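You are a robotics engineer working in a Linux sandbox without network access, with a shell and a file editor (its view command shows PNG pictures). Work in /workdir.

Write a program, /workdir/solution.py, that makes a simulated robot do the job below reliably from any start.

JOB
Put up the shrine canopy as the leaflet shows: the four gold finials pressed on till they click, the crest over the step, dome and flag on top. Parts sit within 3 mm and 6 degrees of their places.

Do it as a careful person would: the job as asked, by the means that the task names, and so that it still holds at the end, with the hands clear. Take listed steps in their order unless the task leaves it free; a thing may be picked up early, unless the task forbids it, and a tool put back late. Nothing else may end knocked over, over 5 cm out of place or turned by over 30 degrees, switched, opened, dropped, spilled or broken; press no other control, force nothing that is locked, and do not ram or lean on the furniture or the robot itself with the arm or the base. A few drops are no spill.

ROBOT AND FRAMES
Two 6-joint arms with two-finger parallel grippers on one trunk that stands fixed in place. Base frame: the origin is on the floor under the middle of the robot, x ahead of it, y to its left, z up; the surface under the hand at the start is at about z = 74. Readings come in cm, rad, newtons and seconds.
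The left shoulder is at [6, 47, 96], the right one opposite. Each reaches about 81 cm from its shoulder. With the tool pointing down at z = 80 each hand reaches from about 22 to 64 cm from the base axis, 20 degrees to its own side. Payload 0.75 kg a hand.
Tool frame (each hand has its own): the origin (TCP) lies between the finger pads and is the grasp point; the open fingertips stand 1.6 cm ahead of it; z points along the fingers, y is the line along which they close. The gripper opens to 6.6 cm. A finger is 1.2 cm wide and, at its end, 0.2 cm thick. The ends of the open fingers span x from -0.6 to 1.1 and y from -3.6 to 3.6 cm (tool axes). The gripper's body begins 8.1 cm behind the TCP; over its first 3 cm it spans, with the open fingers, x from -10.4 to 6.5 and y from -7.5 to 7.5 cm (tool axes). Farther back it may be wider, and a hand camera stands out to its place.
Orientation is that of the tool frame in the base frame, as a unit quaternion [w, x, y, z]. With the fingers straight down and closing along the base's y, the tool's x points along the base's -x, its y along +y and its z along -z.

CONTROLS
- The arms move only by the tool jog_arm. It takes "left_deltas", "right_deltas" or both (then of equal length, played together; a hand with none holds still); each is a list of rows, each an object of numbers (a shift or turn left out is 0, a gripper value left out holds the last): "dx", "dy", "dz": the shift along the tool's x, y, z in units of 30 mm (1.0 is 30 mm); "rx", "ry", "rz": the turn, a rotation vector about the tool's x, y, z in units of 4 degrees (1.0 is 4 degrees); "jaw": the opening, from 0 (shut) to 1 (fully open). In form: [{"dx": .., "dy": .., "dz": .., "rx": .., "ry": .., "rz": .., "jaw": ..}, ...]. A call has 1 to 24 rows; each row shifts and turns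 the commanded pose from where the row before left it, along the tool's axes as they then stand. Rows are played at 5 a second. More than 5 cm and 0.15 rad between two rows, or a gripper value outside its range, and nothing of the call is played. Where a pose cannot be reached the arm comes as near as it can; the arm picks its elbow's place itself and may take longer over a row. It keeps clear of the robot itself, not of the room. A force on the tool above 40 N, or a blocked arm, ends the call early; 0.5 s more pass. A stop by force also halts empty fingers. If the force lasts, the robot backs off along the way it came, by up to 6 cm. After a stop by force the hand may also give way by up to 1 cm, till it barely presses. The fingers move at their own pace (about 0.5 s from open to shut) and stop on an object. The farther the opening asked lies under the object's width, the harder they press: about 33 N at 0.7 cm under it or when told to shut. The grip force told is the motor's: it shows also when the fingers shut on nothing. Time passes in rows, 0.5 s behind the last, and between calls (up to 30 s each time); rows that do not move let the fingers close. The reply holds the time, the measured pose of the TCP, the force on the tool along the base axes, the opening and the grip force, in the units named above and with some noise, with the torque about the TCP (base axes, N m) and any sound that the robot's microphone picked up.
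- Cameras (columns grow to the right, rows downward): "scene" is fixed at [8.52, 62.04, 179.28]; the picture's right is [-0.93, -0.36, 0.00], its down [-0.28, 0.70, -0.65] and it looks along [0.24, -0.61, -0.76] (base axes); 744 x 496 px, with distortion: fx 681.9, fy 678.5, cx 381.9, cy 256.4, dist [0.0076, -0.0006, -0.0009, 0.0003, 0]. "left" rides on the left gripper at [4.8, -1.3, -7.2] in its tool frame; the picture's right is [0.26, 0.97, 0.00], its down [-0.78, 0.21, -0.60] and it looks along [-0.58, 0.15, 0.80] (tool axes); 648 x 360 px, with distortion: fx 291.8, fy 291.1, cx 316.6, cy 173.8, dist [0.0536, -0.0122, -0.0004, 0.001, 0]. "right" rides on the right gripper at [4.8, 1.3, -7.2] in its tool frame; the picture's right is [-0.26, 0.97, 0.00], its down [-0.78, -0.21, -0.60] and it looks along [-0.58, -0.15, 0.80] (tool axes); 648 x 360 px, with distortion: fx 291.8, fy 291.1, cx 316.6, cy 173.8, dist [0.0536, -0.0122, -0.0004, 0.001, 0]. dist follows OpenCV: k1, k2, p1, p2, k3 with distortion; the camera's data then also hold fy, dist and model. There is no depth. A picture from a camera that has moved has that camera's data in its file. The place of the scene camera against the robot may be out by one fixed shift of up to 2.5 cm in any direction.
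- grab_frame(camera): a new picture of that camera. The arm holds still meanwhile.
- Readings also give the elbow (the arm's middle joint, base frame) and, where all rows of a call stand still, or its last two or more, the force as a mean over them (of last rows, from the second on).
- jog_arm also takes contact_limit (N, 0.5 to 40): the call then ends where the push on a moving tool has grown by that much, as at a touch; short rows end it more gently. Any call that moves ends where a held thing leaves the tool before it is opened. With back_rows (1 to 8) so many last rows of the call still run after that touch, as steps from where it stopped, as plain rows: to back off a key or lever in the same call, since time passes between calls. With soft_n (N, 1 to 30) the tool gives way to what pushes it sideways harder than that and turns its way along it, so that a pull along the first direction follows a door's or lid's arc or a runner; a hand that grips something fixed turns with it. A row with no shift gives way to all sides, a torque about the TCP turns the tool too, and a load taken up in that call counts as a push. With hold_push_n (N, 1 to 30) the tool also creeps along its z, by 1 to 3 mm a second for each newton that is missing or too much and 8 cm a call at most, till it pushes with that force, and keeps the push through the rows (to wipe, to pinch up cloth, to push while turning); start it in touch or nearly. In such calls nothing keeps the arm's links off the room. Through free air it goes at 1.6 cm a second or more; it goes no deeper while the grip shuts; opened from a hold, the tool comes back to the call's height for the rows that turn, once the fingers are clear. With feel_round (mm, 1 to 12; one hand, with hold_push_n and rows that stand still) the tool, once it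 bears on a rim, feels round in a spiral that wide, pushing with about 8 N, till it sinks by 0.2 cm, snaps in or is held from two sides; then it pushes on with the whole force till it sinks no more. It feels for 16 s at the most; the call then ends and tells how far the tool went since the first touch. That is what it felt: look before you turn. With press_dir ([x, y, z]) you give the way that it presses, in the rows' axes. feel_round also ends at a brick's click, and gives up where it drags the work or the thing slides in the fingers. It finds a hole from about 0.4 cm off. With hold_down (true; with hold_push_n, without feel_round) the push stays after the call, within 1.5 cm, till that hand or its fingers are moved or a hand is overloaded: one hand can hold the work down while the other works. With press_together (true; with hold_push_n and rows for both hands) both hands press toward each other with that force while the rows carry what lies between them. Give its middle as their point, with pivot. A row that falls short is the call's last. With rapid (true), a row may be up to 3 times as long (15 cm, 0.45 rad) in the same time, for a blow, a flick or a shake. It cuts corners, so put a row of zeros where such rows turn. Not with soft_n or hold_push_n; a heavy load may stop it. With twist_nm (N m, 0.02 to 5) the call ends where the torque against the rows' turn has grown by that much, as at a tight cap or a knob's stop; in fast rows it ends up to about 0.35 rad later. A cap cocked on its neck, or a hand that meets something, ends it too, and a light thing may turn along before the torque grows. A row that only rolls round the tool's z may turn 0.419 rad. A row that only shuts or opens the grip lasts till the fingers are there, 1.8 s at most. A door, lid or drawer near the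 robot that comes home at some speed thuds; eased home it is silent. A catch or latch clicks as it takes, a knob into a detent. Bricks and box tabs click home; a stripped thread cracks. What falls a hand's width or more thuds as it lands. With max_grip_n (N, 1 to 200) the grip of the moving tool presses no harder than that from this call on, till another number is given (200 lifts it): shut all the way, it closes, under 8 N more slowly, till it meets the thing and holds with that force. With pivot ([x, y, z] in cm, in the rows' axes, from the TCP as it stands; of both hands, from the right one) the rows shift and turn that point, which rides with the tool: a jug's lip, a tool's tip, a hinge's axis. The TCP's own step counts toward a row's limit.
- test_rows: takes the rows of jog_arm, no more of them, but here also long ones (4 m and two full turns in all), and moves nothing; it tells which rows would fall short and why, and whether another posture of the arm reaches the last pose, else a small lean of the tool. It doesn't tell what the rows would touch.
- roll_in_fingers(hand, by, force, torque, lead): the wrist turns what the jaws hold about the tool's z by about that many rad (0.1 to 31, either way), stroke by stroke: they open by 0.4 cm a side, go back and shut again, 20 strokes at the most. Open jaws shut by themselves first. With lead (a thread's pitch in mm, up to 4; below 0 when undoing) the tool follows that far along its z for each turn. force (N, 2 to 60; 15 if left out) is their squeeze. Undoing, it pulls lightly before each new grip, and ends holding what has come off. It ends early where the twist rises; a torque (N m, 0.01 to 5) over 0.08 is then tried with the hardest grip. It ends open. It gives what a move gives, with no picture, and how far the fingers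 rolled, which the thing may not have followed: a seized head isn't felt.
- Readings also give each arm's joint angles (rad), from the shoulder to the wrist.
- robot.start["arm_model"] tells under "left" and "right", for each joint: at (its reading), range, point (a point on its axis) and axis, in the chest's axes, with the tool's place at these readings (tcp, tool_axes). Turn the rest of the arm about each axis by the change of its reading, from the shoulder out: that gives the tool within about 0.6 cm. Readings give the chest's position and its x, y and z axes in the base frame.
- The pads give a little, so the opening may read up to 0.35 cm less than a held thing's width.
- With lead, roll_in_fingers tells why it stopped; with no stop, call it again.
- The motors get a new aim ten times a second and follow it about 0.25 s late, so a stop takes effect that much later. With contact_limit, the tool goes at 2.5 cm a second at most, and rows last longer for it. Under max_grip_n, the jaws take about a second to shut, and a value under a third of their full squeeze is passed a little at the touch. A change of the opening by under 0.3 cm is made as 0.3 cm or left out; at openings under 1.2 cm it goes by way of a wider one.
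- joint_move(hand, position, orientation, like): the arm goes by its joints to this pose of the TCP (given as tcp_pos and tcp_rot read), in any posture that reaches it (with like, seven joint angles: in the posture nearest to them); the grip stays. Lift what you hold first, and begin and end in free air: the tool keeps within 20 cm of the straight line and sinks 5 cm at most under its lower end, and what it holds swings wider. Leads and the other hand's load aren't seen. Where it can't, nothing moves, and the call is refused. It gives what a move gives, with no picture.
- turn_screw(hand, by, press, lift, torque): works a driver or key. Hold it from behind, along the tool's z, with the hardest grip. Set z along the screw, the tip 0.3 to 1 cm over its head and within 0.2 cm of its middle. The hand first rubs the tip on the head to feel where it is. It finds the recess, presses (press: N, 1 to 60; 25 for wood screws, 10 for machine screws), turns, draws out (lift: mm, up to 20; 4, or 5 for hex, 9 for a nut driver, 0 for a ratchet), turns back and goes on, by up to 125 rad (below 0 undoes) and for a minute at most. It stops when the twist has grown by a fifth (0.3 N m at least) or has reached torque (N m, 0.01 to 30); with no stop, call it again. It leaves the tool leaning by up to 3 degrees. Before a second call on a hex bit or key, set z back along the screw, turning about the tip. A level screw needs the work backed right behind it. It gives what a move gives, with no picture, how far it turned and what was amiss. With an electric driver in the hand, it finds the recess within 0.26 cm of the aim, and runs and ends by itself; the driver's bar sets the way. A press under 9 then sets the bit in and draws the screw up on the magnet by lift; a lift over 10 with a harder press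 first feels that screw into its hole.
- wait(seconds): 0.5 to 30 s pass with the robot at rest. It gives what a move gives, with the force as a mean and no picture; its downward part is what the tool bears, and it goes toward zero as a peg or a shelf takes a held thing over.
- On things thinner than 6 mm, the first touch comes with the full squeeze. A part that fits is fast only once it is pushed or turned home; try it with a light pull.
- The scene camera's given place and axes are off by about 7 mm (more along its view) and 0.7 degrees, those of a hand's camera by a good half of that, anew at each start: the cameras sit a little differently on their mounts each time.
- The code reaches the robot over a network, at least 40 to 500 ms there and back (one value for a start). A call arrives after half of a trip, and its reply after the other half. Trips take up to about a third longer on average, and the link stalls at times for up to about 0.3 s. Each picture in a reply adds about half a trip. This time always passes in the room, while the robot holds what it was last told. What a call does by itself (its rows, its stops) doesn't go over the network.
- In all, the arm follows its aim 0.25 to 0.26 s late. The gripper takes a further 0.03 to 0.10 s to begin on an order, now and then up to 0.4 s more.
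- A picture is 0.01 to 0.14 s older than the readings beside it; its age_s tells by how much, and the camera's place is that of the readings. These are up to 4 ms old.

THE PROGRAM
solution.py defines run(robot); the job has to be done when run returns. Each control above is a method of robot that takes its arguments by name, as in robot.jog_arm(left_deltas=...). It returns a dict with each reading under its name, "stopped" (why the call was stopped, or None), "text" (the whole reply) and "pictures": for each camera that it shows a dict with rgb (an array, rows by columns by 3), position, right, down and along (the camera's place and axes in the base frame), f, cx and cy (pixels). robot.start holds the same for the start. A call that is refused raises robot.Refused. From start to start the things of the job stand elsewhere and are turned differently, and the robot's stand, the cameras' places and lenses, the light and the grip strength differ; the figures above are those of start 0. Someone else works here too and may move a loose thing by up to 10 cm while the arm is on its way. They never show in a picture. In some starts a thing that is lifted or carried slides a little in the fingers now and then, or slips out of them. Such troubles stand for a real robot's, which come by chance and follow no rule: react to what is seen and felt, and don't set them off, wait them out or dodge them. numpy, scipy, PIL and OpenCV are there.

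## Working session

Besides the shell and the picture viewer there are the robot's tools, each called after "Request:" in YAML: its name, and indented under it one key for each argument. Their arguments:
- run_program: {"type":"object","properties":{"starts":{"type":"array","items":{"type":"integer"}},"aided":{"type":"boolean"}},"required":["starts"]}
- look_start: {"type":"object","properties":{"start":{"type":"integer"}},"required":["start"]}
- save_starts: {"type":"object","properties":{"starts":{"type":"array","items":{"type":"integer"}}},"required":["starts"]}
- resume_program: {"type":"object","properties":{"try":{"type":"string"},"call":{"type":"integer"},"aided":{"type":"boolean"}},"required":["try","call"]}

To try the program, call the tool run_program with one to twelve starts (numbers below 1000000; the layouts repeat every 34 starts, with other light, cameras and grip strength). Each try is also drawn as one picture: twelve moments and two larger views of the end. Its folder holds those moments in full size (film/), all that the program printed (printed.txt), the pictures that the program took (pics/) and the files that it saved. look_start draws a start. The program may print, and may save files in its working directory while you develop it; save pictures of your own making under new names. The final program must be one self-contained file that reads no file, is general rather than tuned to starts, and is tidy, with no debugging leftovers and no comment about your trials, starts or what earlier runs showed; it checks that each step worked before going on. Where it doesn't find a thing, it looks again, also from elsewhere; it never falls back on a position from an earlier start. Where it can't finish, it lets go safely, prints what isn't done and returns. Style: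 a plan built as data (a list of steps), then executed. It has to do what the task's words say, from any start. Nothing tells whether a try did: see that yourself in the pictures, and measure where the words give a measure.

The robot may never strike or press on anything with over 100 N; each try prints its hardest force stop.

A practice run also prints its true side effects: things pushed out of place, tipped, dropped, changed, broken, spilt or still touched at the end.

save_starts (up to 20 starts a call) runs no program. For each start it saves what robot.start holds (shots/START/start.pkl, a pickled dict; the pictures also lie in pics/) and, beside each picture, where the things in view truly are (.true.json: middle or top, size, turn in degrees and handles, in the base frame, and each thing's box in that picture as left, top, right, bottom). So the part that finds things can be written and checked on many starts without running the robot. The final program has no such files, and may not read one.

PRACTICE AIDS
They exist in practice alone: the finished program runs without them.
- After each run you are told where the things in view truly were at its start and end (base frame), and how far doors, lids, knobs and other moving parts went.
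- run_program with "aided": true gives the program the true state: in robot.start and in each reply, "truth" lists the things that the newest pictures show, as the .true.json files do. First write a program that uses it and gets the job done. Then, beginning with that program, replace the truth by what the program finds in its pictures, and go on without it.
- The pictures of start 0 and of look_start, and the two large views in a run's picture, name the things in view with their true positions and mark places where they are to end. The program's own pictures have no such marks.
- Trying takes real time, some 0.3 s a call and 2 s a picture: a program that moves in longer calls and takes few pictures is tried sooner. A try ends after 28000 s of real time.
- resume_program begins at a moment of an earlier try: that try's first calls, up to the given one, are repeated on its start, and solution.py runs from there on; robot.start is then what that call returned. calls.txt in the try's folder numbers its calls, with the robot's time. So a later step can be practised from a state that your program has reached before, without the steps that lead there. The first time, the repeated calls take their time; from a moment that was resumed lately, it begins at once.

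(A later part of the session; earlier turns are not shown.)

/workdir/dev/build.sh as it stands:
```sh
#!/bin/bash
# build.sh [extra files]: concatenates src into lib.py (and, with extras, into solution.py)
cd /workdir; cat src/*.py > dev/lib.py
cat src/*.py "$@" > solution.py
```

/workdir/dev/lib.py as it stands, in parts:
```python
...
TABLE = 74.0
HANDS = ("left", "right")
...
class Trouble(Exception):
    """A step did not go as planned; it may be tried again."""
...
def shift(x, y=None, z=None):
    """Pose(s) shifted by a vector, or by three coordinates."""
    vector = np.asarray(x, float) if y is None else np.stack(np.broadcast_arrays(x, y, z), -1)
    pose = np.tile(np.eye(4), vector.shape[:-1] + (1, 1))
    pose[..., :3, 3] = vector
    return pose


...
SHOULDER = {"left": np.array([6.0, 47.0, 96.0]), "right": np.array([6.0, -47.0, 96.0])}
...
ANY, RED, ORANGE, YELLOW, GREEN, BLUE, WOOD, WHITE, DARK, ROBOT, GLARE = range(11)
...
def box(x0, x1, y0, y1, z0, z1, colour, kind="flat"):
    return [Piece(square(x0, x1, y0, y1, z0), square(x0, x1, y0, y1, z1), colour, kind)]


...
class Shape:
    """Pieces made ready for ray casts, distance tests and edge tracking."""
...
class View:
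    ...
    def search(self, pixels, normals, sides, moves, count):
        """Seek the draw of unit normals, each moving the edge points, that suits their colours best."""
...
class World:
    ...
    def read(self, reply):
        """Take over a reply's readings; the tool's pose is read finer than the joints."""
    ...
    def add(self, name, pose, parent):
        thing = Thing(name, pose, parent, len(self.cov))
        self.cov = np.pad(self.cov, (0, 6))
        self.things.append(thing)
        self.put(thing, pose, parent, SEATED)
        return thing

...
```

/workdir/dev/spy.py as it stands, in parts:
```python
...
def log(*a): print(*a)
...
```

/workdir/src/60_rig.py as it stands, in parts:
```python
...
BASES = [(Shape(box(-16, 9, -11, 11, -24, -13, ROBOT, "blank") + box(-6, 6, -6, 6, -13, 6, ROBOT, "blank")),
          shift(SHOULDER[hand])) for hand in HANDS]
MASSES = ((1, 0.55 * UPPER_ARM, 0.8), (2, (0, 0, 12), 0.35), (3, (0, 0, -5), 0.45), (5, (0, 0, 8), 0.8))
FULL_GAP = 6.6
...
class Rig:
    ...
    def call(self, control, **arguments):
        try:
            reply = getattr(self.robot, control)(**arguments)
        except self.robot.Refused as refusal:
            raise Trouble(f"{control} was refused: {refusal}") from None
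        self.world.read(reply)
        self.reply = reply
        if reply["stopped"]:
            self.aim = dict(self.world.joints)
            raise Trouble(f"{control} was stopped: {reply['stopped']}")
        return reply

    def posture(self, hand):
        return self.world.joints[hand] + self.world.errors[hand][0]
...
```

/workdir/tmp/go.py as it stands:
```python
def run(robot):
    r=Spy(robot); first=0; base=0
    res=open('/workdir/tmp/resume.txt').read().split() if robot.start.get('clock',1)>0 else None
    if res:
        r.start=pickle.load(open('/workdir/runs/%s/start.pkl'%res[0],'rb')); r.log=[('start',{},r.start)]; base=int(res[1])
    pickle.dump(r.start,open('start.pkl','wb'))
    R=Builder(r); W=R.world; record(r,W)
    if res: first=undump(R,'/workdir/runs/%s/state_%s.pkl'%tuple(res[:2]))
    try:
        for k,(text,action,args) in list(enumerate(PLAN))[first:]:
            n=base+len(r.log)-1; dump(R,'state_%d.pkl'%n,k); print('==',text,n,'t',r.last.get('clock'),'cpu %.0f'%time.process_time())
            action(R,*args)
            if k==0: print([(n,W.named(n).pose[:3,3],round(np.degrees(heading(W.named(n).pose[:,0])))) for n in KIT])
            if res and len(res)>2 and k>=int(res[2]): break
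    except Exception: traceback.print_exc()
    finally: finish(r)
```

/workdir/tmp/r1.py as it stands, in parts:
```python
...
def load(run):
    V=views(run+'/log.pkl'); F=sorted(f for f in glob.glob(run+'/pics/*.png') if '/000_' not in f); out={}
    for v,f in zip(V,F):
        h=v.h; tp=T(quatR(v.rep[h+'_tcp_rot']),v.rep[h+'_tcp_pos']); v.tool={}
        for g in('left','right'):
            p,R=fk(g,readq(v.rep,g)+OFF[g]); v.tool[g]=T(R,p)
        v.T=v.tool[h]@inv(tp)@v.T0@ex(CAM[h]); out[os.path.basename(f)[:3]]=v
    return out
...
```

```bash
cd /workdir; python3 - <<'E'
import pickle,re
O=pickle.load(open('runs/021_start18/body.pkl','rb'))
for lean,roll,y,z,t in O:
    t=' '.join(t)
    m=re.search(r'row ([\d, ]+) \((row \d+: [^;]*); (short by [\d.]+)',t)
    if m:
        rows=[int(x) for x in m.group(1).split(',')]
        # last contiguous run
        k=len(rows)-1
        while k>0 and rows[k-1]==rows[k]-1: k-=1
        print(lean,roll,y,z,'wx',27-rows[k],'to',27-rows[-1],m.group(2)[:50].replace('the arm would meet',''),m.group(3)[9:])
    else: print(lean,roll,y,z,t[:60])
E
```

```text
0 0 -6 78 wx 20 to 4 row 1:  the other arm 12.7
0 0 -6 86 wx 26 to 6 row 1:  the other arm 14.4
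0 0 -6 96 wx 26 to 4 row 1:  the other arm 14.3
0 0 -6 110 wx 26 to 4 row 1:  the other arm 13.6
0 0 0 78 wx 20 to 4 row 7:  the robot's body 0.4
0 0 0 86 wx 26 to 22 row 1:  the other arm 7.8
0 0 0 96 wx 26 to 10 row 1:  the other arm 8.2
0 0 0 110 wx 26 to 4 row 1:  the other arm 7.3
0 0 7 78 wx 19 to 4 row 8:  the robot's body 1.4
0 0 7 86 every row is in reach
0 0 7 96 every row is in reach
0 0 7 110 every row is in reach
0 0 14 78 wx 19 to 4 row 8:  the robot's body 1.3
0 0 14 86 every row is in reach
0 0 14 96 every row is in reach
0 0 14 110 every row is in reach
0 0 20 78 wx 19 to 4 row 8:  the robot's body 1.2
0 0 20 86 every row is in reach
0 0 20 96 every row is in reach
0 0 20 110 every row is in reach
0 0 26 78 wx 19 to 4 row 8:  the robot's body 1.2
0 0 26 86 every row is in reach
0 0 26 96 every row is in reach
0 0 26 110 every row is in reach
0 180 -6 78 wx 26 to 4 row 1: joint 6 at its end (1 is at the shoulder) 18.9
0 180 -6 86 wx 26 to 4 row 1: joint 6 at its end (1 is at the shoulder) 17.9
0 180 -6 96 wx 26 to 4 row 1: joint 6 at its end (1 is at the shoulder) 17.1
0 180 -6 110 wx 26 to 4 row 1: joint 6 at its end (1 is at the shoulder) 17.2
0 180 0 78 wx 26 to 4 row 1: joint 6 at its end (1 is at the shoulder) 16.4
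0 180 0 86 wx 26 to 4 row 1: joint 6 at its end (1 is at the shoulder) 15.3
0 180 0 96 wx 26 to 4 row 1: joint 6 at its end (1 is at the shoulder) 14.4
0 180 0 110 wx 26 to 4 row 1: joint 6 at its end (1 is at the shoulder) 14.5
0 180 7 78 wx 26 to 4 row 1: joint 6 at its end (1 is at the shoulder) 13.7
0 180 7 86 wx 26 to 4 row 1: joint 6 at its end (1 is at the shoulder) 12.5
0 180 7 96 wx 26 to 4 row 1: joint 6 at its end (1 is at the shoulder) 11.5
0 180 7 110 wx 26 to 4 row 1: joint 6 at its end (1 is at the shoulder) 11.6
0 180 14 78 wx 26 to 4 row 1: joint 6 at its end (1 is at the shoulder) 11.0
0 180 14 86 wx 26 to 4 row 1: joint 6 at its end (1 is at the shoulder) 9.8
0 180 14 96 wx 26 to 4 row 1: joint 6 at its end (1 is at the shoulder) 8.7
0 180 14 110 wx 26 to 4 row 1: joint 6 at its end (1 is at the shoulder) 8.8
0 180 20 78 wx 26 to 4 row 1: joint 6 at its end (1 is at the shoulder) 9.0
0 180 20 86 wx 26 to 4 row 1: joint 6 at its end (1 is at the shoulder) 7.7
0 180 20 96 wx 26 to 4 row 1: joint 6 at its end (1 is at the shoulder) 6.5
0 180 20 110 wx 26 to 4 row 1: joint 6 at its end (1 is at the shoulder) 6.6
0 180 26 78 wx 26 to 4 row 1: joint 6 at its end (1 is at the shoulder) 7.1
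0 180 26 86 wx 26 to 4 row 1: joint 6 at its end (1 is at the shoulder) 5.7
0 180 26 96 wx 26 to 4 row 1: joint 6 at its end (1 is at the shoulder) 4.4
0 180 26 110 wx 26 to 4 row 1: joint 6 at its end (1 is at the shoulder) 4.5
0 90 -6 78 wx 26 to 4 row 1:  the other arm 12.7
0 90 -6 86 wx 26 to 7 row 1:  the other arm 14.4
0 90 -6 96 wx 26 to 6 row 1:  the other arm 22.3
0 90 -6 110 wx 26 to 4 row 1:  the other arm 20.6
0 90 0 78 wx 23 to 4 row 4:  the robot's body 0.4
0 90 0 86 wx 26 to 22 row 1:  the other arm 7.9
0 90 0 96 wx 26 to 18 row 1:  the other arm 14.1
0 90 0 110 wx 26 to 17 row 1:  the other arm 13.4
0 90 7 78 wx 23 to 4 row 4:  the robot's body 0.4
0 90 7 86 every row is in reach
0 90 7 96 every row is in reach
0 90 7 110 every row is in reach
0 90 14 78 wx 23 to 4 row 4:  the robot's body 0.4
0 90 14 86 every row is in reach
0 90 14 96 every row is in reach
0 90 14 110 every row is in reach
0 90 20 78 wx 23 to 4 row 4:  the robot's body 0.4
0 90 20 86 every row is in reach
0 90 20 96 every row is in reach
0 90 20 110 every row is in reach
0 90 26 78 wx 23 to 4 row 4:  the robot's body 0.4
0 90 26 86 every row is in reach
0 90 26 96 every row is in reach
0 90 26 110 every row is in reach
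35 0 -6 78 wx 15 to 4 row 1:  the other arm 18.5
35 0 -6 86 wx 26 to 4 row 1:  the other arm 18.3
35 0 -6 96 wx 26 to 4 row 1:  the other arm 13.6
35 0 -6 110 wx 26 to 4 row 1:  the other arm 19.5
35 0 0 78 wx 15 to 4 row 12:  the robot's body 0.9
35 0 0 86 wx 26 to 19 row 1:  the other arm 9.2
35 0 0 96 wx 26 to 4 row 1:  the other arm 7.6
35 0 0 110 wx 26 to 4 row 1:  the other arm 13.2
35 0 7 78 wx 15 to 4 row 12:  the robot's body 1.0
35 0 7 86 every row is in reach
35 0 7 96 wx 26 to 4 row 1:  the other arm 0.8
35 0 7 110 wx 26 to 8 row 1:  the other arm 5.8
35 0 14 78 wx 15 to 4 row 12:  the robot's body 1.1
35 0 14 86 every row is in reach
35 0 14 96 every row is in reach
35 0 14 110 every row is in reach
35 0 20 78 wx 15 to 4 row 12:  the robot's body 1.1
35 0 20 86 every row is in reach
35 0 20 96 every row is in reach
35 0 20 110 every row is in reach
35 0 26 78 wx 15 to 4 row 12:  the robot's body 1.1
35 0 26 86 every row is in reach
35 0 26 96 every row is in reach
35 0 26 110 every row is in reach
35 180 -6 78 wx 26 to 4 row 1: joint 6 at its end (1 is at the shoulder) 20.7
35 180 -6 86 wx 26 to 4 row 1: joint 6 at its end (1 is at the shoulder) 19.0
35 180 -6 96 wx 26 to 4 row 1: joint 6 at its end (1 is at the shoulder) 17.5
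35 180 -6 110 wx 26 to 4 row 1: joint 6 at its end (1 is at the shoulder) 16.7
35 180 0 78 wx 26 to 4 row 1: joint 6 at its end (1 is at the shoulder) 18.3
35 180 0 86 wx 26 to 4 row 1: joint 6 at its end (1 is at the shoulder) 16.3
35 180 0 96 wx 26 to 4 row 1: joint 6 at its end (1 is at the shoulder) 14.8
35 180 0 110 wx 26 to 4 row 1: joint 6 at its end (1 is at the shoulder) 14.0
35 180 7 78 wx 26 to 4 row 1: joint 6 at its end (1 is at the shoulder) 15.4
35 180 7 86 wx 26 to 4 row 1: joint 6 at its end (1 is at the shoulder) 13.2
35 180 7 96 wx 26 to 4 row 1: joint 6 at its end (1 is at the shoulder) 11.7
35 180 7 110 wx 26 to 4 row 1: joint 6 at its end (1 is at the shoulder) 11.1
35 180 14 78 wx 26 to 4 row 1: joint 6 at its end (1 is at the shoulder) 12.6
35 180 14 86 wx 26 to 4 row 1: joint 6 at its end (1 is at the shoulder) 10.4
35 180 14 96 wx 26 to 4 row 1: joint 6 at its end (1 is at the shoulder) 8.8
35 180 14 110 wx 26 to 4 row 1: joint 6 at its end (1 is at the shoulder) 8.4
35 180 20 78 wx 26 to 4 row 1: joint 6 at its end (1 is at the shoulder) 10.3
35 180 20 86 wx 26 to 4 row 1: joint 6 at its end (1 is at the shoulder) 8.1
35 180 20 96 wx 26 to 4 row 1: joint 6 at its end (1 is at the shoulder) 6.5
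35 180 20 110 wx 26 to 4 row 1: joint 6 at its end (1 is at the shoulder) 6.2
35 180 26 78 wx 26 to 4 row 1: joint 6 at its end (1 is at the shoulder) 8.2
35 180 26 86 wx 26 to 4 row 1: joint 6 at its end (1 is at the shoulder) 6.0
35 180 26 96 wx 26 to 4 row 1: joint 6 at its end (1 is at the shoulder) 4.3
35 180 26 110 wx 26 to 4 row 1: joint 6 at its end (1 is at the shoulder) 4.1
70 0 -6 78 wx 19 to 4 row 1: joint 2 at its end (1 is at the shoulder) 0.7
70 0 -6 86 wx 8 to 4 row 1:  the other arm 16.6
70 0 -6 96 wx 26 to 4 row 1:  the other arm 14.6
70 0 -6 110 wx 26 to 4 row 1:  the other arm 20.4
70 0 0 78 wx 19 to 4 row 8:  the robot's body 0.6
70 0 0 86 wx 8 to 4 row 19:  the robot's body 0.8
70 0 0 96 wx 26 to 4 row 1:  the other arm 8.5
70 0 0 110 wx 26 to 4 row 1:  the other arm 14.6
70 0 7 78 wx 19 to 4 row 8:  the robot's body 0.5
70 0 7 86 wx 8 to 4 row 19:  the robot's body 0.8
70 0 7 96 wx 26 to 4 row 1:  the other arm 2.6
70 0 7 110 wx 26 to 4 row 1:  the other arm 7.1
70 0 14 78 wx 19 to 4 row 8:  the robot's body 0.4
70 0 14 86 wx 8 to 4 row 19:  the robot's body 0.8
70 0 14 96 every row is in reach
70 0 14 110 every row is in reach
70 0 20 78 wx 18 to 4 row 9:  the robot's body 1.2
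70 0 20 86 wx 8 to 4 row 19:  the robot's body 0.8
70 0 20 96 every row is in reach
70 0 20 110 every row is in reach
70 0 26 78 wx 20 to 4 row 7: joint 6 at its end (1 is at the shoulder) 1.2
70 0 26 86 wx 8 to 4 row 19:  the robot's body 0.8
70 0 26 96 every row is in reach
70 0 26 110 every row is in reach
```

```bash
cd /workdir
python3 - <<'E'
import re
p='src/60_rig.py'; s=open(p).read()
s=s.replace('''          shift(SHOULDER[hand])) for hand in HANDS]
''','''          shift(SHOULDER[hand])) for hand in HANDS] + [(Shape(box(0, 16.5, -47, 47, TABLE, 89.5, ROBOT, "blank")), np.eye(4))]
''')
s=s.replace('''            raise Trouble(f"{control} was stopped: {reply['stopped']}")
''','''            raise Trouble(f"{control} was stopped: {reply['stopped']}")
        if "out of reach" in reply["text"]:
            raise Trouble("an arm fell short of its aim")
''')
open(p,'w').write(s)
E
dev/build.sh dev/spy.py tmp/go.py; echo "020_start18 201" > tmp/resume.txt
```

```text
(no output)
```

Request:
resume_program:
  try: "020_start18"
  call: 201
  aided: true

```text
start 18: the program ran to its end; ended at 717 s after 498 calls; force stops 0; side effects: makhar roof is still touched; picture: runs/022_start18/film.png
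truly, at the start (base frame, cm): canopy plinth middle [43.3, 2.9, 75.4], turned -87.0 degrees; pillar middle [45.9, 40.9, 82.4], turned -87.0 degrees; pillar middle [46.3, 35.3, 82.4], turned -87.0 degrees; pillar middle [46.6, 29.7, 82.4], turned -87.0 degrees; pillar middle [46.9, 24.1, 82.4], turned -87.0 degrees; back screen middle [53.4, 32.9, 80.7], turned -87.0 degrees; side railing middle [38.6, 38.0, 77.2], turned -87.0 degrees; side railing middle [39.3, 26.1, 77.2], turned -87.0 degrees; canopy roof middle [50.1, -27.0, 77.7], turned -87.0 degrees; dome middle [33.7, -11.9, 77.1], turned -87.0 degrees; saffron flag middle [56.1, -9.7, 74.4], turned 81.0 degrees; crest middle [35.9, -34.3, 77.6], turned -87.0 degrees; gold finial middle [31.5, 40.0, 77.7], turned -87.0 degrees; gold finial middle [31.8, 34.4, 77.7], turned -87.0 degrees; gold finial middle [32.1, 28.9, 77.7], turned -87.0 degrees; gold finial middle [32.4, 23.3, 77.7], turned -87.0 degrees
truly, at the end (base frame, cm): canopy plinth middle [33.1, -1.8, 75.4], turned -86.0 degrees; pillar middle [28.8, -9.7, 83.2], turned -133.0 degrees; pillar middle [27.7, 5.2, 83.2], turned -130.0 degrees; pillar middle [40.5, -8.8, 83.2], turned -145.0 degrees; pillar middle [39.5, 6.0, 83.2], turned -131.0 degrees; back screen middle [39.9, -1.3, 81.5], turned -86.0 degrees; side railing middle [34.5, -9.1, 78.0], turned 4.0 degrees; side railing middle [33.6, 5.7, 78.0], turned -176.0 degrees; canopy roof middle [34.2, -1.9, 90.7], turned -86.0 degrees; dome middle [35.3, -19.8, 77.9], turned -98.0 degrees; saffron flag middle [56.1, -9.7, 74.4], turned 81.0 degrees; crest middle [35.9, -34.3, 77.6], turned -87.0 degrees; gold finial middle [29.0, -9.8, 91.7], turned 62.0 degrees; gold finial middle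 [31.8, 34.5, 77.7], turned -87.0 degrees; gold finial middle [32.1, 28.9, 77.7], turned -87.0 degrees; gold finial middle [40.6, -8.8, 91.8], turned 151.0 degrees
  tip [-0.07 -0.11 -0.94] doubt [0.04 0.06 0.03] rot [ 0.67  0.19 -2.36] [1.1, -8.6, 18.5] (14, 22) (129, 158)
      press left joints allow a turn about the tool's z of: [0.698, -5.236] 1.92
   tip [-0.07 -0.09 -0.94] doubt [0.04 0.06 0.03] rot [ 1.36  0.05 -2.71] [1.3, -8.0, 18.9] (13, 20) (129, 158)
      press left joints allow a turn about the tool's z of: [0.698, -5.236] 1.92
   tip [-0.09 -0.1  -0.93] doubt [0.04 0.05 0.03] rot [ 1.5  0.2 -2.9] [1.8, -9.3, 21.5] (10, 20) (122, 158)
      press left joints allow a turn about the tool's z of: [0.698, -5.236] 1.92
   tip [-0.1  -0.1  -0.95] doubt [0.04 0.05 0.03] rot [ 1.67  0.14 -3.1 ] [2.4, -10.8, 22.5] (10, 16) (106, 154)
      press left joints allow a turn about the tool's z of: [0.698, -5.236] 1.92
   tip [-0.08 -0.07 -0.94] doubt [0.04 0.05 0.03] rot [ 2.04 -0.   -3.26] [1.0, -5.4, 21.3] (13, 16) (107, 159)
      press left joints allow a turn about the tool's z of: [0.698, -5.236] 1.92
   tip [-0.13 -0.09 -0.98] doubt [0.04 0.05 0.03] rot [ 1.68  0.23 -3.36] [0.2, -8.3, 23.8] (14, 19) (95, 154)
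      press left joints allow a turn about the tool's z of: [0.698, -5.236] 1.92
   tip [-0.14 -0.11 -0.98] doubt [0.04 0.05 0.03] rot [ 1.5   0.39 -3.41] [0.2, -6.2, 24.6] (15, 22) (86, 152)
REFUSED jog_arm row 1 steps farther than a row can; nothing moved
Traceback (most recent call last):
  File "solution.py", line 1932, in run
    action(R,*args)
    ~~~~~~^^^^^^^^^
  File "solution.py", line 1801, in fit
    self.bring(parts, Place(self.world.named(base), seat, SYMMETRY[name])).done = True
    ~~~~~~~~~~^^^^^^^^^^^^^^^^^^^^^^^^^^^^^^^^^^^^^^^^^^^^^^^^^^^^^^^^^^^^
  File "solution.py", line 1794, in bring
    self.back_off(hand)
    ~~~~~~~~~~~~~^^^^^^
  File "solution.py", line 1565, in back_off
    self.glide(hand, self.world.tool(hand) @ shift(0, 0, -BACK_OFF))
    ~~~~~~~~~~^^^^^^^^^^^^^^^^^^^^^^^^^^^^^^^^^^^^^^^^^^^^^^^^^^^^^^
  File "solution.py", line 1209, in glide
    self.play(hand, [pairs[0][0]] + [aim for _, aim in pairs])
    ~~~~~~~~~^^^^^^^^^^^^^^^^^^^^^^^^^^^^^^^^^^^^^^^^^^^^^^^^^
  File "solution.py", line 1194, in play
    self.call("jog_arm", **{f"{hand}_deltas": rows[first:first + 24]}, **options)
    ~~~~~~~~~^^^^^^^^^^^^^^^^^^^^^^^^^^^^^^^^^^^^^^^^^^^^^^^^^^^^^^^^^^^^^^^^^^^^
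  File "solution.py", line 1126, in call
    raise Trouble(f"{control} was refused: {refusal}") from None
<run_path>.Trouble: jog_arm was refused: row 1 steps farther than a row can; nothing moved
cpu 42 s
```

```bash
cd /workdir; cut -c1-170 runs/022*/printed.txt | sed 's/left joints allow a turn about the tool.s z of: \[[^]]*\]//; s/right joints allow a turn about the tool.s z of: \[[^]]*\]//' | head -150
```

```text
== left railing 201 t 229.1 cpu 0
railing left 86 30.0 [ 2.95 -0.    2.86]
   tip [ 0.04 -0.1   2.41] doubt [0.02 0.02 0.03] rot [-0.06  6.05  0.29] [2.6, -7.7, -5.0] (56, 77) (113, 121)
   tip [-0.23 -0.02  1.19] doubt [0.02 0.02 0.02] rot [-0.01  6.81 -0.01] [0.1, -2.3, 3.5] (54, 76) (97, 111)
      steer [-0.36 -0.09  0.57]
      steer [-0.32 -0.19  0.32]
      steer [-0.35 -0.21  0.08]
   tip [-0.33 -0.08 -0.46] doubt [0.04 0.02 0.03] rot [-0.8   6.41 -0.05] [-3.0, 9.2, 4.6] (41, 56) (76, 82)
   tip [-0.24  0.   -0.49] doubt [0.05 0.03 0.04] rot [-0.83  6.59 -0.01] [0.4, 6.8, 3.1] (36, 54) (74, 87)
   tip [-0.04  0.   -0.56] doubt [0.04 0.02 0.03] rot [-0.87  6.92 -0.15] [2.2, 1.4, 2.0] (39, 57) (79, 86)
   tip [ 0.03 -0.03 -0.52] doubt [0.05 0.03 0.04] rot [ 0.29  0.1  -0.11] [0.5, 0.2, -6.1] (34, 51) (70, 78)
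   tip [-0.05  0.07 -0.44] doubt [0.06 0.04 0.04] rot [ 1.37  0.31 -0.18] [-1.4, 4.2, 1.3] (33, 52) (71, 75)
   tip [-0.04  0.01 -0.72] doubt [0.06 0.04 0.04] rot [ 2.34  0.54 -0.18] [-1.3, 2.5, 4.5] (33, 46) (69, 71)
   tip [-0.08  0.05 -1.38] doubt [0.05 0.03 0.03] rot [ 2.38  0.26 -0.32] [-2.7, 1.6, 8.5] (33, 38) (59, 62)
   seated [-0.1  -0.02 -0.   -0.29 -0.07 -0.03] (52, 57)
== right railing 255 t 284.3 cpu 5
railing left 71 30.0 [-2.95  0.    2.86]
   tip [ 0.1  -0.15  2.07] doubt [0.02 0.02 0.02] rot [ 0.45 -7.8  -0.46] [-2.1, 7.4, 1.8] (64, 78) (82, 94)
   tip [0.37 0.08 1.07] doubt [0.02 0.01 0.02] rot [ 0.34 -6.82 -0.01] [1.5, -5.0, 3.6] (65, 80) (85, 89)
      steer [0.33 0.18 0.55]
      steer [0.35 0.07 0.1 ]
      steer [0.35 0.07 0.11]
   tip [ 0.38 -0.02 -0.59] doubt [0.03 0.02 0.03] rot [ 0.8  -6.59 -0.1 ] [-4.3, 20.5, 3.4] (37, 55) (50, 58)
   tip [ 0.35 -0.04 -0.58] doubt [0.04 0.03 0.03] rot [ 0.61 -6.41  0.1 ] [0.2, 8.9, 2.3] (33, 53) (55, 64)
   tip [ 0.09 -0.06 -0.61] doubt [0.03 0.02 0.03] rot [ 0.5  -6.6   0.01] [-0.7, 11.0, 3.1] (42, 59) (58, 65)
   tip [ 0.07 -0.04 -0.62] doubt [0.04 0.02 0.03] rot [ 0.48 -6.81  0.24] [5.4, -9.1, 1.9] (41, 58) (53, 62)
   tip [ 0.05 -0.04 -0.73] doubt [0.03 0.02 0.03] rot [-0.45 -1.21 -0.59] [0.7, -1.0, -6.5] (39, 52) (54, 62)
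   tip [ 0.01 -0.07 -0.62] doubt [0.04 0.02 0.03] rot [-0.82 -0.6  -0.78] [1.2, -7.5, -2.0] (40, 51) (50, 58)
   tip [ 0.1  -0.07 -0.6 ] doubt [0.04 0.03 0.04] rot [-1.49 -1.84 -1.8 ] [0.3, 4.0, 1.6] (36, 50) (52, 57)
   tip [ 0.03 -0.07 -0.55] doubt [0.04 0.03 0.03] rot [-2.6  -1.14 -1.95] [-0.9, 4.8, 4.4] (37, 49) (51, 55)
   tip [ 0.09 -0.08 -1.32] doubt [0.04 0.03 0.04] rot [-2.85 -1.29 -2.02] [0.9, -2.0, 4.7] (33, 42) (46, 54)
   seated [-0.01 -0.03 -0.11 -0.96 -0.23 -0.02] (49, 57)
== back right pillar 320 t 351.4 cpu 10
pillar left 81 30.0 [ 0.   0.  11.8]
   tip [ 0.06 -0.01  2.22] doubt [0.02 0.02 0.02] rot [0.87 0.25 0.02] [-4.3, 7.0, 0.5] (81, 99) (125, 129)
   tip [ 0.02 -0.12  0.93] doubt [0.02 0.02 0.02] rot [-0.07 -0.16 -0.04] [-9.5, 16.1, -1.2] (65, 83) (121, 126)
      steer [0.04 0.11 0.68]
      steer [0.03 0.1  0.67]
      steer [0.02 0.03 0.14]
   tip [-0.03 -0.08 -0.57] doubt [0.02 0.03 0.02] rot [ 0.21 -0.3  -0.04] [3.7, -7.2, 3.1] (71, 86) (113, 121)
   tip [-0.04  0.03 -1.01] doubt [0.03 0.03 0.02] rot [ 0.37 -0.24 -0.08] [0.7, -4.6, 4.9] (65, 78) (112, 119)
   tip [-0.01  0.04 -1.35] doubt [0.02 0.03 0.02] rot [ 0.23 -0.27 -0.02] [1.4, -4.7, 5.3] (66, 82) (104, 112)
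   seated [-0.02  0.06  0.05  0.05 -0.16  0.07] (110, 122)
== back left pillar 362 t 396.7 cpu 14
pillar left 52 0.0 [ 0.   0.  11.8]
   tip [-0.11 -0.    2.33] doubt [0.02 0.02 0.02] rot [-0.32  0.28  0.43] [-6.5, 9.0, -1.8] (78, 82) (49, 73)
   tip [-0.07  0.08  1.49] doubt [0.02 0.02 0.02] rot [-0.03  0.26  0.09] [3.4, -3.4, 3.9] (76, 77) (54, 73)
      steer [0.01 0.06 0.65]
      steer [-0.   -0.17  0.25]
      steer [-0.04 -0.2   0.16]
   tip [-0.02 -0.03 -0.55] doubt [0.02 0.02 0.02] rot [ 0.23 -0.03 -0.04] [-9.2, 12.5, -0.5] (62, 64) (47, 70)
   tip [-0.01  0.09 -1.22] doubt [0.02 0.02 0.02] rot [-0.63  0.5  -0.02] [2.1, -3.5, 4.3] (60, 67) (43, 67)
   tip [-0.01  0.08 -1.33] doubt [0.02 0.02 0.02] rot [-1.14  0.6   0.13] [4.9, -8.5, 9.9] (72, 76) (42, 65)
   seated [-0.01  0.07  0.04 -0.14 -0.1   0.2 ] (74, 77)
== front right pillar 403 t 440.4 cpu 18
pillar left 53 15.0 [ 0.   0.  11.8]
   tip [-0.27 -0.27  1.87] doubt [0.02 0.02 0.02] rot [-0.6   0.68 -0.8 ] [2.1, -3.9, 2.5] (85, 91) (93, 131)
   tip [-0.04 -0.    0.96] doubt [0.02 0.02 0.02] rot [-0.1   0.15 -0.45] [9.1, -21.4, 2.0] (83, 85) (94, 130)
      steer [0.04 0.03 0.84]
   tip [-0.05 -0.09 -0.47] doubt [0.02 0.03 0.02] rot [ 0.01  0.07 -0.75] [7.9, -19.6, 0.7] (67, 72) (86, 123)
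   tip [-0.01 -0.05 -1.22] doubt [0.02 0.03 0.02] rot [ 0.35 -0.13 -1.18] [7.2, -17.9, 1.1] (69, 77) (74, 112)
   tip [ 0.03  0.03 -1.22] doubt [0.02 0.02 0.02] rot [ 0.46 -0.16 -1.62] [6.0, -15.1, 2.6] (74, 77) (75, 115)
   tip [ 0.01  0.   -1.35] doubt [0.02 0.03 0.02] rot [-0.    0.1  -1.94] [6.7, -19.1, 4.1] (73, 79) (66, 107)
   seated [ 0.01  0.05  0.03  0.16 -0.06  0.23] (88, 99)
== front left pillar 444 t 484.0 cpu 21
pillar left 65 0.0 [ 0.   0.  11.8]
   tip [-0.13 -0.16  2.18] doubt [0.02 0.02 0.02] rot [-0.07 -0.02 -0.54] [0.8, -0.3, 2.5] (103, 105) (39, 42)
   tip [-0.06  0.02  1.19] doubt [0.02 0.02 0.02] rot [-0.07  0.03 -0.37] [1.6, -2.0, 4.0] (97, 100) (39, 44)
      steer [ 0.03 -0.03  0.46]
   tip [-0.04  0.01 -0.31] doubt [0.02 0.02 0.02] rot [-0.03  0.02 -0.78] [1.3, -1.8, 4.9] (84, 88) (30, 37)
   tip [ 0.01  0.05 -1.34] doubt [0.02 0.02 0.02] rot [-0.44  0.12 -1.23] [2.3, -3.9, 10.8] (80, 88) (27, 34)
   seated [ 0.    0.05  0.04 -0.   -0.28 -0.22] (91, 103)
== roof 479 t 522.0 cpu 24
roof right 57 15.0 [ 0.12 -0.2   3.47]
   tip [0.06 0.07 2.05] doubt [0.03 0.03 0.03] rot [-0.29 -0.53  0.09] [-5.4, -10.2, -3.4] (121, 150) (39, 59)
   tip [ 0.11 -0.11  0.77] doubt [0.03 0.02 0.03] rot [-0.22 -0.42 -0.05] [8.7, 13.9, -0.2] (121, 161) (38, 51)
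      steer [ 0.03 -0.15  0.8 ]
      steer [-0.11 -0.03  0.85]
      steer [-0.15  0.14  0.59]
   tip [ 0.15  0.01 -0.63] doubt [0.03 0.02 0.03] rot [0.17 0.29 0.15] [4.9, 9.4, 1.4] (123, 163) (29, 42)
   tip [ 0.   0.1 -1.3] doubt [0.02 0.02 0.02] rot [0.62 1.   0.23] [3.3, 5.1, 1.7] (131, 155) (31, 39)
   tip [-0.    0.07 -1.78] doubt [0.02 0.02 0.02] rot [0.15 0.94 0.34] [2.3, 2.8, 4.2] (115, 147) (28, 39)
   tip [ 0.05  0.15 -1.88] doubt [0.02 0.02 0.02] rot [-0.19  0.46  0.4 ] [2.7, 3.6, 6.4] (133, 155) (33, 39)
   tip [ 0.05  0.18 -1.94] doubt [0.02 0.02 0.02] rot [-0.27  0.06  0.51] [1.4, 4.0, 8.5] (136, 150) (32, 39)
   seated [ 0.04  0.06  0.07 -0.18 -0.08  0.13] (151, 192)
== back right finial 525 t 568.1 cpu 28
finial left 173 30.0 [ 0.3  -0.17  1.96]
   tip [ 0.28 -0.09  2.29] doubt [0.04 0.02 0.03] rot [-2.54 -3.92  0.04] [-5.7, 8.9, 0.9] (10, 12) (96, 110)
   tip [-0.   -0.02  0.96] doubt [0.03 0.02 0.02] rot [-0.13  0.43  0.39] [11.5, -20.3, 1.1] (10, 11) (86, 97)
      steer [-0.01  0.08  0.92]
      steer [-0.07  0.12  0.78]
      steer [0.12 0.02 0.02]
   tip [ 0.07 -0.03 -0.2 ] doubt [0.05 0.03 0.03] rot [0.55 1.22 0.5 ] [8.8, -17.2, 1.2] (10, 12) (79, 90)
   tip [ 0.03  0.01 -0.17] doubt [0.05 0.03 0.02] rot [0.68 1.5  0.34] [8.0, -14.9, 1.2] (13, 14) (75, 84)
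      press  1.96
   tip [ 0.01  0.06 -0.21] doubt [0.04 0.03 0.02] rot [0.98 1.61 0.23] [8.3, -12.8, 1.5] (11, 13) (75, 83)
      press  1.96
   tip [ 0.05  0.06 -0.23] doubt [0.05 0.03 0.02] rot [0.89 0.95 0.22] [3.5, -6.7, 2.5] (11, 12) (71, 79)
      press  1.96
   tip [ 0.07  0.04 -0.53] doubt [0.05 0.03 0.02] rot [ 0.86  0.5  -0.08] [5.5, -10.9, 3.1] (10, 13) (70, 79)
      press  1.96
   tip [ 0.15  0.02 -0.7 ] doubt [0.06 0.03 0.02] rot [ 0.88 -0.06 -0.33] [5.7, -12.1, 2.8] (8, 11) (64, 75)
      press  1.96
   tip [ 0.02  0.09 -0.78] doubt [0.05 0.03 0.02] rot [ 1.39  0.67 -0.61] [7.4, -14.3, 5.2] (11, 15) (66, 76)
      press  1.96
   tip [ 0.06  0.04 -0.8 ] doubt [0.05 0.03 0.02] rot [ 1.4   0.39 -0.79] [8.6, -15.1, 6.4] (10, 12) (66, 76)
      press  1.96
   tip [ 0.03  0.06 -0.8 ] doubt [0.05 0.03 0.02] rot [ 1.48  0.44 -1.04] [7.0, -12.6, 8.3] (10, 11) (69, 78)
      press  1.96
   tip [-0.05  0.09 -0.82] doubt [0.05 0.03 0.02] rot [ 2.    1.56 -1.46] [7.4, -13.7, 8.7] (9, 10) (66, 77)
      press  1.96
   tip [-0.06  0.09 -0.83] doubt [0.05 0.03 0.02] rot [ 2.04  1.54 -1.76] [6.0, -10.5, 8.8] (9, 10) (65, 77)
      press  1.96
   tip [-0.09  0.09 -0.86] doubt [0.06 0.03 0.02] rot [ 1.85  1.45 -2.06] [7.2, -12.8, 10.6] (8, 10) (66, 80)
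      press  1.96
   tip [-0.17  0.13 -0.86] doubt [0.07 0.04 0.02] rot [ 2.15  2.21 -2.04] [5.2, -8.9, 11.3] (7, 11) (56, 74)
      press  1.96
   tip [-0.2   0.15 -0.9 ] doubt [0.06 0.04 0.02] rot [ 2.02  1.76 -2.02] [7.3, -12.8, 13.6] (7, 9) (55, 79)
      press  1.96
   tip [-0.27  0.17 -0.93] doubt [0.07 0.04 0.02] rot [ 2.21  2.13 -2.09] [6.8, -12.3, 13.9] (7, 10) (56, 76)
      press  1.96
   tip [-0.29  0.18 -0.93] doubt [0.07 0.04 0.02] rot [ 2.19  2.41 -2.49] [6.2, -12.8, 14.8] (7, 10) (55, 73)
   seated [0.13 0.06 0.25 0.37 0.84 0.03] (14, 21)
== front right finial 609 t 639.3 cpu 33
finial left 293 30.0 [0.09 0.34 1.96]
   tip [-0.02 -0.19  1.81] doubt [0.05 0.05 0.03] rot [1.97 0.19 0.36] [1.0, 0.2, 3.7] (17, 23) (131, 172)
   tip [-0.13 -0.18  1.31] doubt [0.04 0.04 0.02] rot [-0.13  0.09 -0.  ] [4.1, -19.6, -0.7] (16, 22) (131, 172)
      steer [0.03 0.22 0.59]
      steer [-0.07  0.16  0.65]
      steer [ 0.   -0.06  0.71]
   tip [ 0.06 -0.28  0.13] doubt [0.04 0.05 0.03] rot [-0.87  0.88  0.16] [2.3, -12.8, 1.8] (15, 20) (139, 164)
   tip [ 0.09 -0.24  1.29] doubt [0.03 0.04 0.02] rot [-0.13  0.15  0.16] [-1.5, 8.3, 0.9] (19, 25) (140, 164)
      steer [-0.11 -0.    0.82]
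      steer [-0.07  0.09  0.45]
      steer [-0.07  0.15  0.24]
   tip [ 0.02 -0.11 -0.09] doubt [0.04 0.05 0.03] rot [-0.33  0.31 -0.32] [-0.7, -0.1, 5.8] (12, 17) (131, 158)
   tip [ 0.05 -0.07 -0.72] doubt [0.04 0.06 0.03] rot [ 0.01  0.09 -0.26] [0.1, -3.7, 5.4] (12, 18) (135, 158)
      press  1.92
   tip [ 0.02 -0.1  -0.76] doubt [0.04 0.05 0.03] rot [-0.24  0.16 -0.5 ] [0.9, -6.0, 7.4] (11, 16) (133, 163)
      press  1.92
   tip [-0.01 -0.13 -0.79] doubt [0.04 0.06 0.03] rot [-0.45  0.18 -1.05] [1.9, -10.1, 10.9] (12, 21) (133, 159)
      press  1.92
   tip [-0.02 -0.14 -0.81] doubt [0.04 0.06 0.03] rot [-0.78  0.22 -1.19] [1.5, -8.3, 11.2] (14, 22) (131, 161)
      press  1.92
   tip [-0.02 -0.15 -0.83] doubt [0.04 0.06 0.03] rot [-0.88  0.34 -1.4 ] [1.4, -10.6, 13.1] (12, 19) (134, 158)
      press  1.92
   tip [-0.   -0.12 -0.85] doubt [0.04 0.05 0.03] rot [-0.41  0.07 -1.61] [1.4, -10.9, 14.3] (14, 21) (132, 156)
      press  1.92
   tip [ 0.   -0.1  -0.85] doubt [0.04 0.05 0.03] rot [-0.1  -0.01 -1.87] [1.4, -6.6, 15.7] (13, 18) (131, 155)
      press  1.92
```

View /workdir/runs/022_start18/film.png

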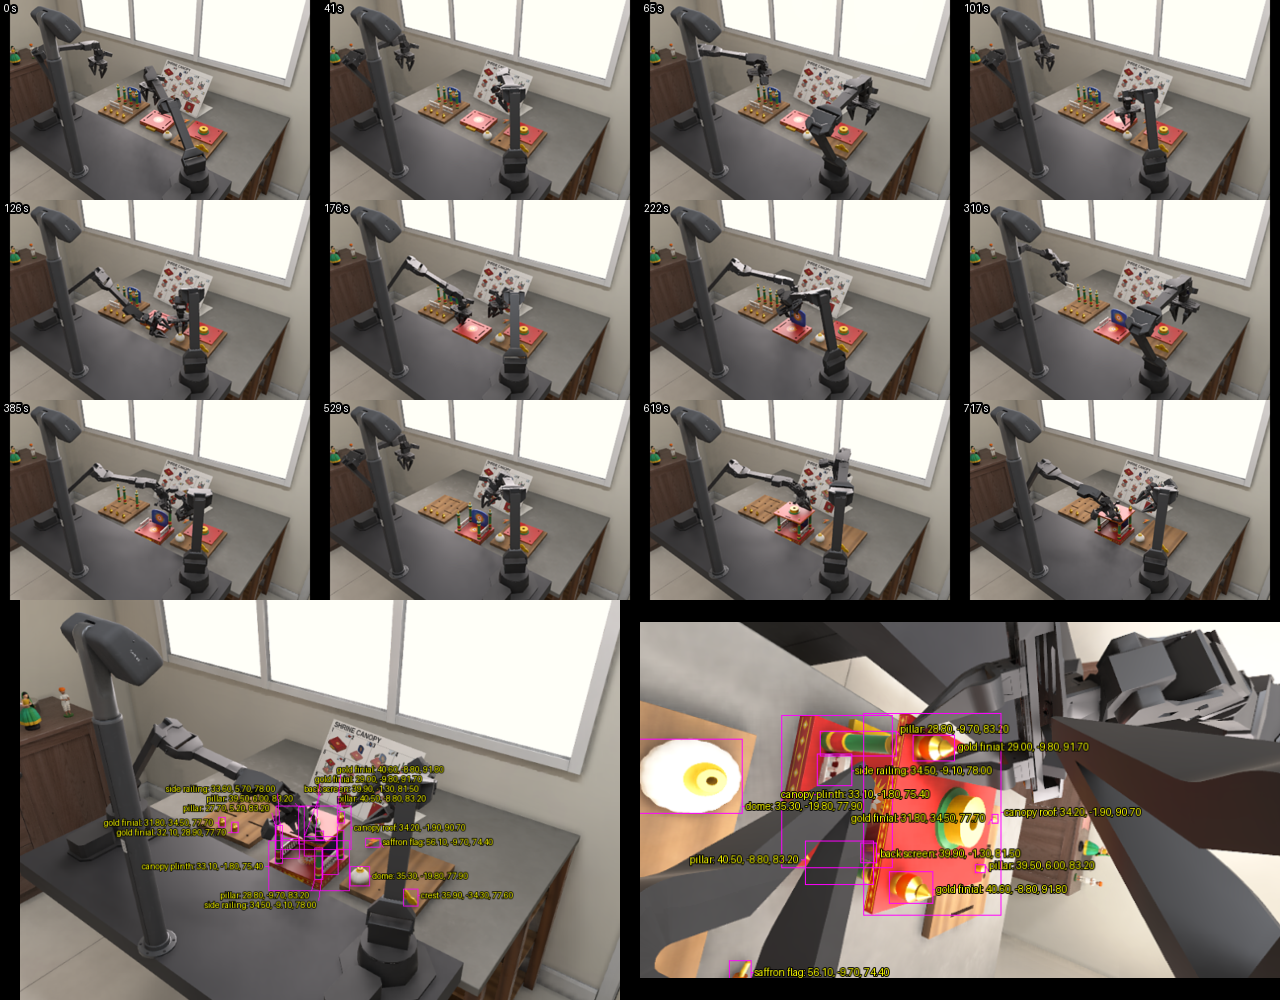

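```bash
cd /workdir; python3 - <<'E'
import pickle,glob,re,collections
import numpy as np
np.set_printoptions(precision=2,suppress=True,linewidth=200)
C=collections.Counter()
for f in sorted(glob.glob('runs/*/log.pkl')):
  try: L=pickle.load(open(f,'rb'))
  except: continue
  for i,e in enumerate(L):
    r=e[-1]
    if isinstance(r,dict) and 'text' in r:
        for l in r['text'].split('\n'):
            if not l.startswith(('left_', 'right_', 'chest', 'clock')) and 'joints allow' not in l and 'fall short' not in l:
                C[(f[5:8],re.sub(r'[-\d.]+','#',l)[:150])]+=1
seen=set()
for (f,l),n in C.items():
    if l not in seen or f=='022': print(f,n,l)
    seen.add(l)
L=pickle.load(open(glob.glob('runs/022*/log.pkl')[0],'rb'))
for i in range(345,len(L)):
    n,k,r=L[i]
    if 'truth' in r and n=='grab_frame' and k['camera']=='right':
        print(i+201,[(t['centre'],t['tilt'],t.get('foot_top_z')) for t in r['truth'] if t['name']=='gold finial' and t['centre'][2]>85], [t['centre'] for t in r['truth'] if t['name']=='canopy roof'])
E
tail -3 runs/022*/calls.txt; grep -il click runs/022*/*
```

```text
004 5 taken
017 1 stops so far: #, the hardest at # N
017 1 stopped in row # (left hand): the force on the tool passed its limit at # N (the readings are from after the stop); the commanded pose is now the meas
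018 6 every row is in reach
020 3 left hand out of reach, approached as far as the arm can: row # (row #: the arm would meet the robot's body; short by # cm and # rad)
022 222 taken
551 [([40.4, -8.7, 94.9], 3, [93.1, 96.6])] [[34.1, -1.7, 90.7]]
554 [([40.5, -8.7, 93.6], 3, [91.8, 95.3])] [[34.1, -1.7, 90.7]]
560 [([40.5, -8.6, 92.4], 3, [90.6, 94.2])] [[34.1, -1.7, 90.7]]
563 [([40.5, -8.6, 92.4], 3, [90.7, 94.2])] [[34.1, -1.7, 90.7]]
566 [([40.5, -8.7, 92.4], 4, [90.6, 94.2])] [[34.2, -1.8, 90.7]]
569 [([40.6, -8.7, 92.4], 4, [90.6, 94.2])] [[34.2, -1.8, 90.7]]
572 [([40.6, -8.7, 92.1], 4, [90.3, 93.9])] [[34.2, -1.7, 90.7]]
575 [([40.5, -8.6, 91.9], 4, [90.1, 93.7])] [[34.1, -1.7, 90.7]]
578 [([40.6, -8.7, 91.9], 4, [90.1, 93.7])] [[34.2, -1.8, 90.7]]
581 [([40.7, -8.7, 91.8], 4, [90.0, 93.6])] [[34.2, -1.8, 90.7]]
584 [([40.7, -8.7, 91.8], 5, [90.1, 93.6])] [[34.3, -1.8, 90.7]]
587 [([40.7, -8.8, 91.8], 5, [90.0, 93.6])] [[34.3, -1.9, 90.7]]
590 [([40.8, -8.8, 91.8], 5, [90.0, 93.7])] [[34.3, -1.9, 90.7]]
593 [([40.8, -8.9, 91.8], 5, [90.0, 93.6])] [[34.4, -2.0, 90.7]]
596 [([40.9, -8.9, 91.8], 5, [90.0, 93.6])] [[34.4, -2.0, 90.8]]
599 [([40.9, -9.0, 91.8], 4, [90.0, 93.6])] [[34.4, -2.0, 90.8]]
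602 [([40.9, -9.0, 91.8], 4, [90.0, 93.6])] [[34.5, -2.1, 90.8]]
605 [([41.0, -9.0, 91.8], 2, [90.0, 93.5])] [[34.5, -2.0, 90.8]]
609 [([40.5, -8.8, 91.9], 0, [90.1, 93.6])] [[34.1, -1.7, 90.7]]
633 [([29.0, -9.7, 94.4], 0, [92.7, 96.1]), ([40.5, -8.8, 91.9], 0, [90.1, 93.6])] [[34.1, -1.7, 90.7]]
636 [([28.9, -9.7, 93.9], 2, [92.2, 95.7]), ([40.5, -8.8, 91.9], 0, [90.1, 93.6])] [[34.1, -1.7, 90.7]]
642 [([29.0, -9.5, 92.7], 3, [91.0, 94.5]), ([40.5, -8.8, 91.9], 0, [90.1, 93.6])] [[34.1, -1.7, 90.7]]
646 [([29.0, -9.5, 93.9], 2, [92.2, 95.7]), ([40.5, -8.8, 91.9], 0, [90.1, 93.6])] [[34.1, -1.7, 90.7]]
652 [([28.9, -9.6, 92.5], 2, [90.8, 94.3]), ([40.6, -8.8, 91.9], 0, [90.1, 93.6])] [[34.1, -1.8, 90.7]]
655 [([28.9, -9.5, 91.9], 2, [90.1, 93.6]), ([40.4, -8.7, 91.8], 0, [90.1, 93.6])] [[34.2, -1.7, 90.7]]
658 [([28.9, -9.6, 91.9], 2, [90.1, 93.6]), ([40.5, -8.7, 91.9], 0, [90.1, 93.6])] [[34.2, -1.8, 90.7]]
661 [([29.0, -9.7, 91.8], 3, [90.1, 93.6]), ([40.6, -8.7, 91.9], 1, [90.1, 93.6])] [[34.2, -1.8, 90.7]]
664 [([29.0, -9.7, 91.8], 3, [90.1, 93.6]), ([40.6, -8.8, 91.9], 1, [90.1, 93.6])] [[34.2, -1.8, 90.7]]
667 [([29.1, -9.8, 91.8], 3, [90.0, 93.6]), ([40.7, -8.8, 91.9], 1, [90.1, 93.6])] [[34.2, -1.9, 90.7]]
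670 [([29.1, -9.9, 91.8], 3, [90.0, 93.6]), ([40.7, -8.9, 91.9], 1, [90.1, 93.6])] [[34.3, -2.0, 90.7]]
673 [([29.1, -9.9, 91.8], 3, [90.0, 93.6]), ([40.7, -8.9, 91.9], 1, [90.1, 93.6])] [[34.2, -2.0, 90.7]]
676 [([29.1, -10.0, 91.7], 0, [90.0, 93.5]), ([40.6, -8.8, 91.9], 1, [90.1, 93.6])] [[34.2, -2.0, 90.7]]
679 [([29.1, -10.0, 91.7], 1, [90.0, 93.5]), ([40.6, -8.8, 91.9], 1, [90.1, 93.6])] [[34.1, -2.0, 90.8]]
682 [([29.1, -10.1, 91.7], 1, [90.0, 93.5]), ([40.6, -8.8, 91.9], 1, [90.1, 93.6])] [[34.1, -2.1, 90.8]]
685 [([29.1, -10.2, 91.7], 1, [90.0, 93.5]), ([40.6, -8.9, 91.9], 1, [90.1, 93.6])] [[34.1, -2.1, 90.8]]
688 [([29.1, -10.3, 91.7], 2, [90.0, 93.5]), ([40.6, -9.0, 91.9], 1, [90.1, 93.6])] [[34.1, -2.2, 90.9]]
691 [([29.1, -10.3, 91.7], 2, [90.0, 93.5]), ([40.6, -9.0, 91.9], 1, [90.1, 93.6])] [[34.1, -2.2, 90.9]]
694 [([29.1, -10.4, 91.7], 2, [90.0, 93.5]), ([40.6, -9.1, 91.9], 1, [90.1, 93.6])] [[34.1, -2.3, 90.9]]
697 [([29.1, -10.4, 91.7], 2, [90.0, 93.5]), ([40.7, -9.1, 91.9], 2, [90.1, 93.6])] [[34.1, -2.3, 90.9]]
696 714.9 s grab_frame
697 715.2 s grab_frame
698 716.9 s jog_arm
runs/022_start18/solution.pygrep: runs/022_start18/film: Is a directory
grep: runs/022_start18/pics: Is a directory
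```

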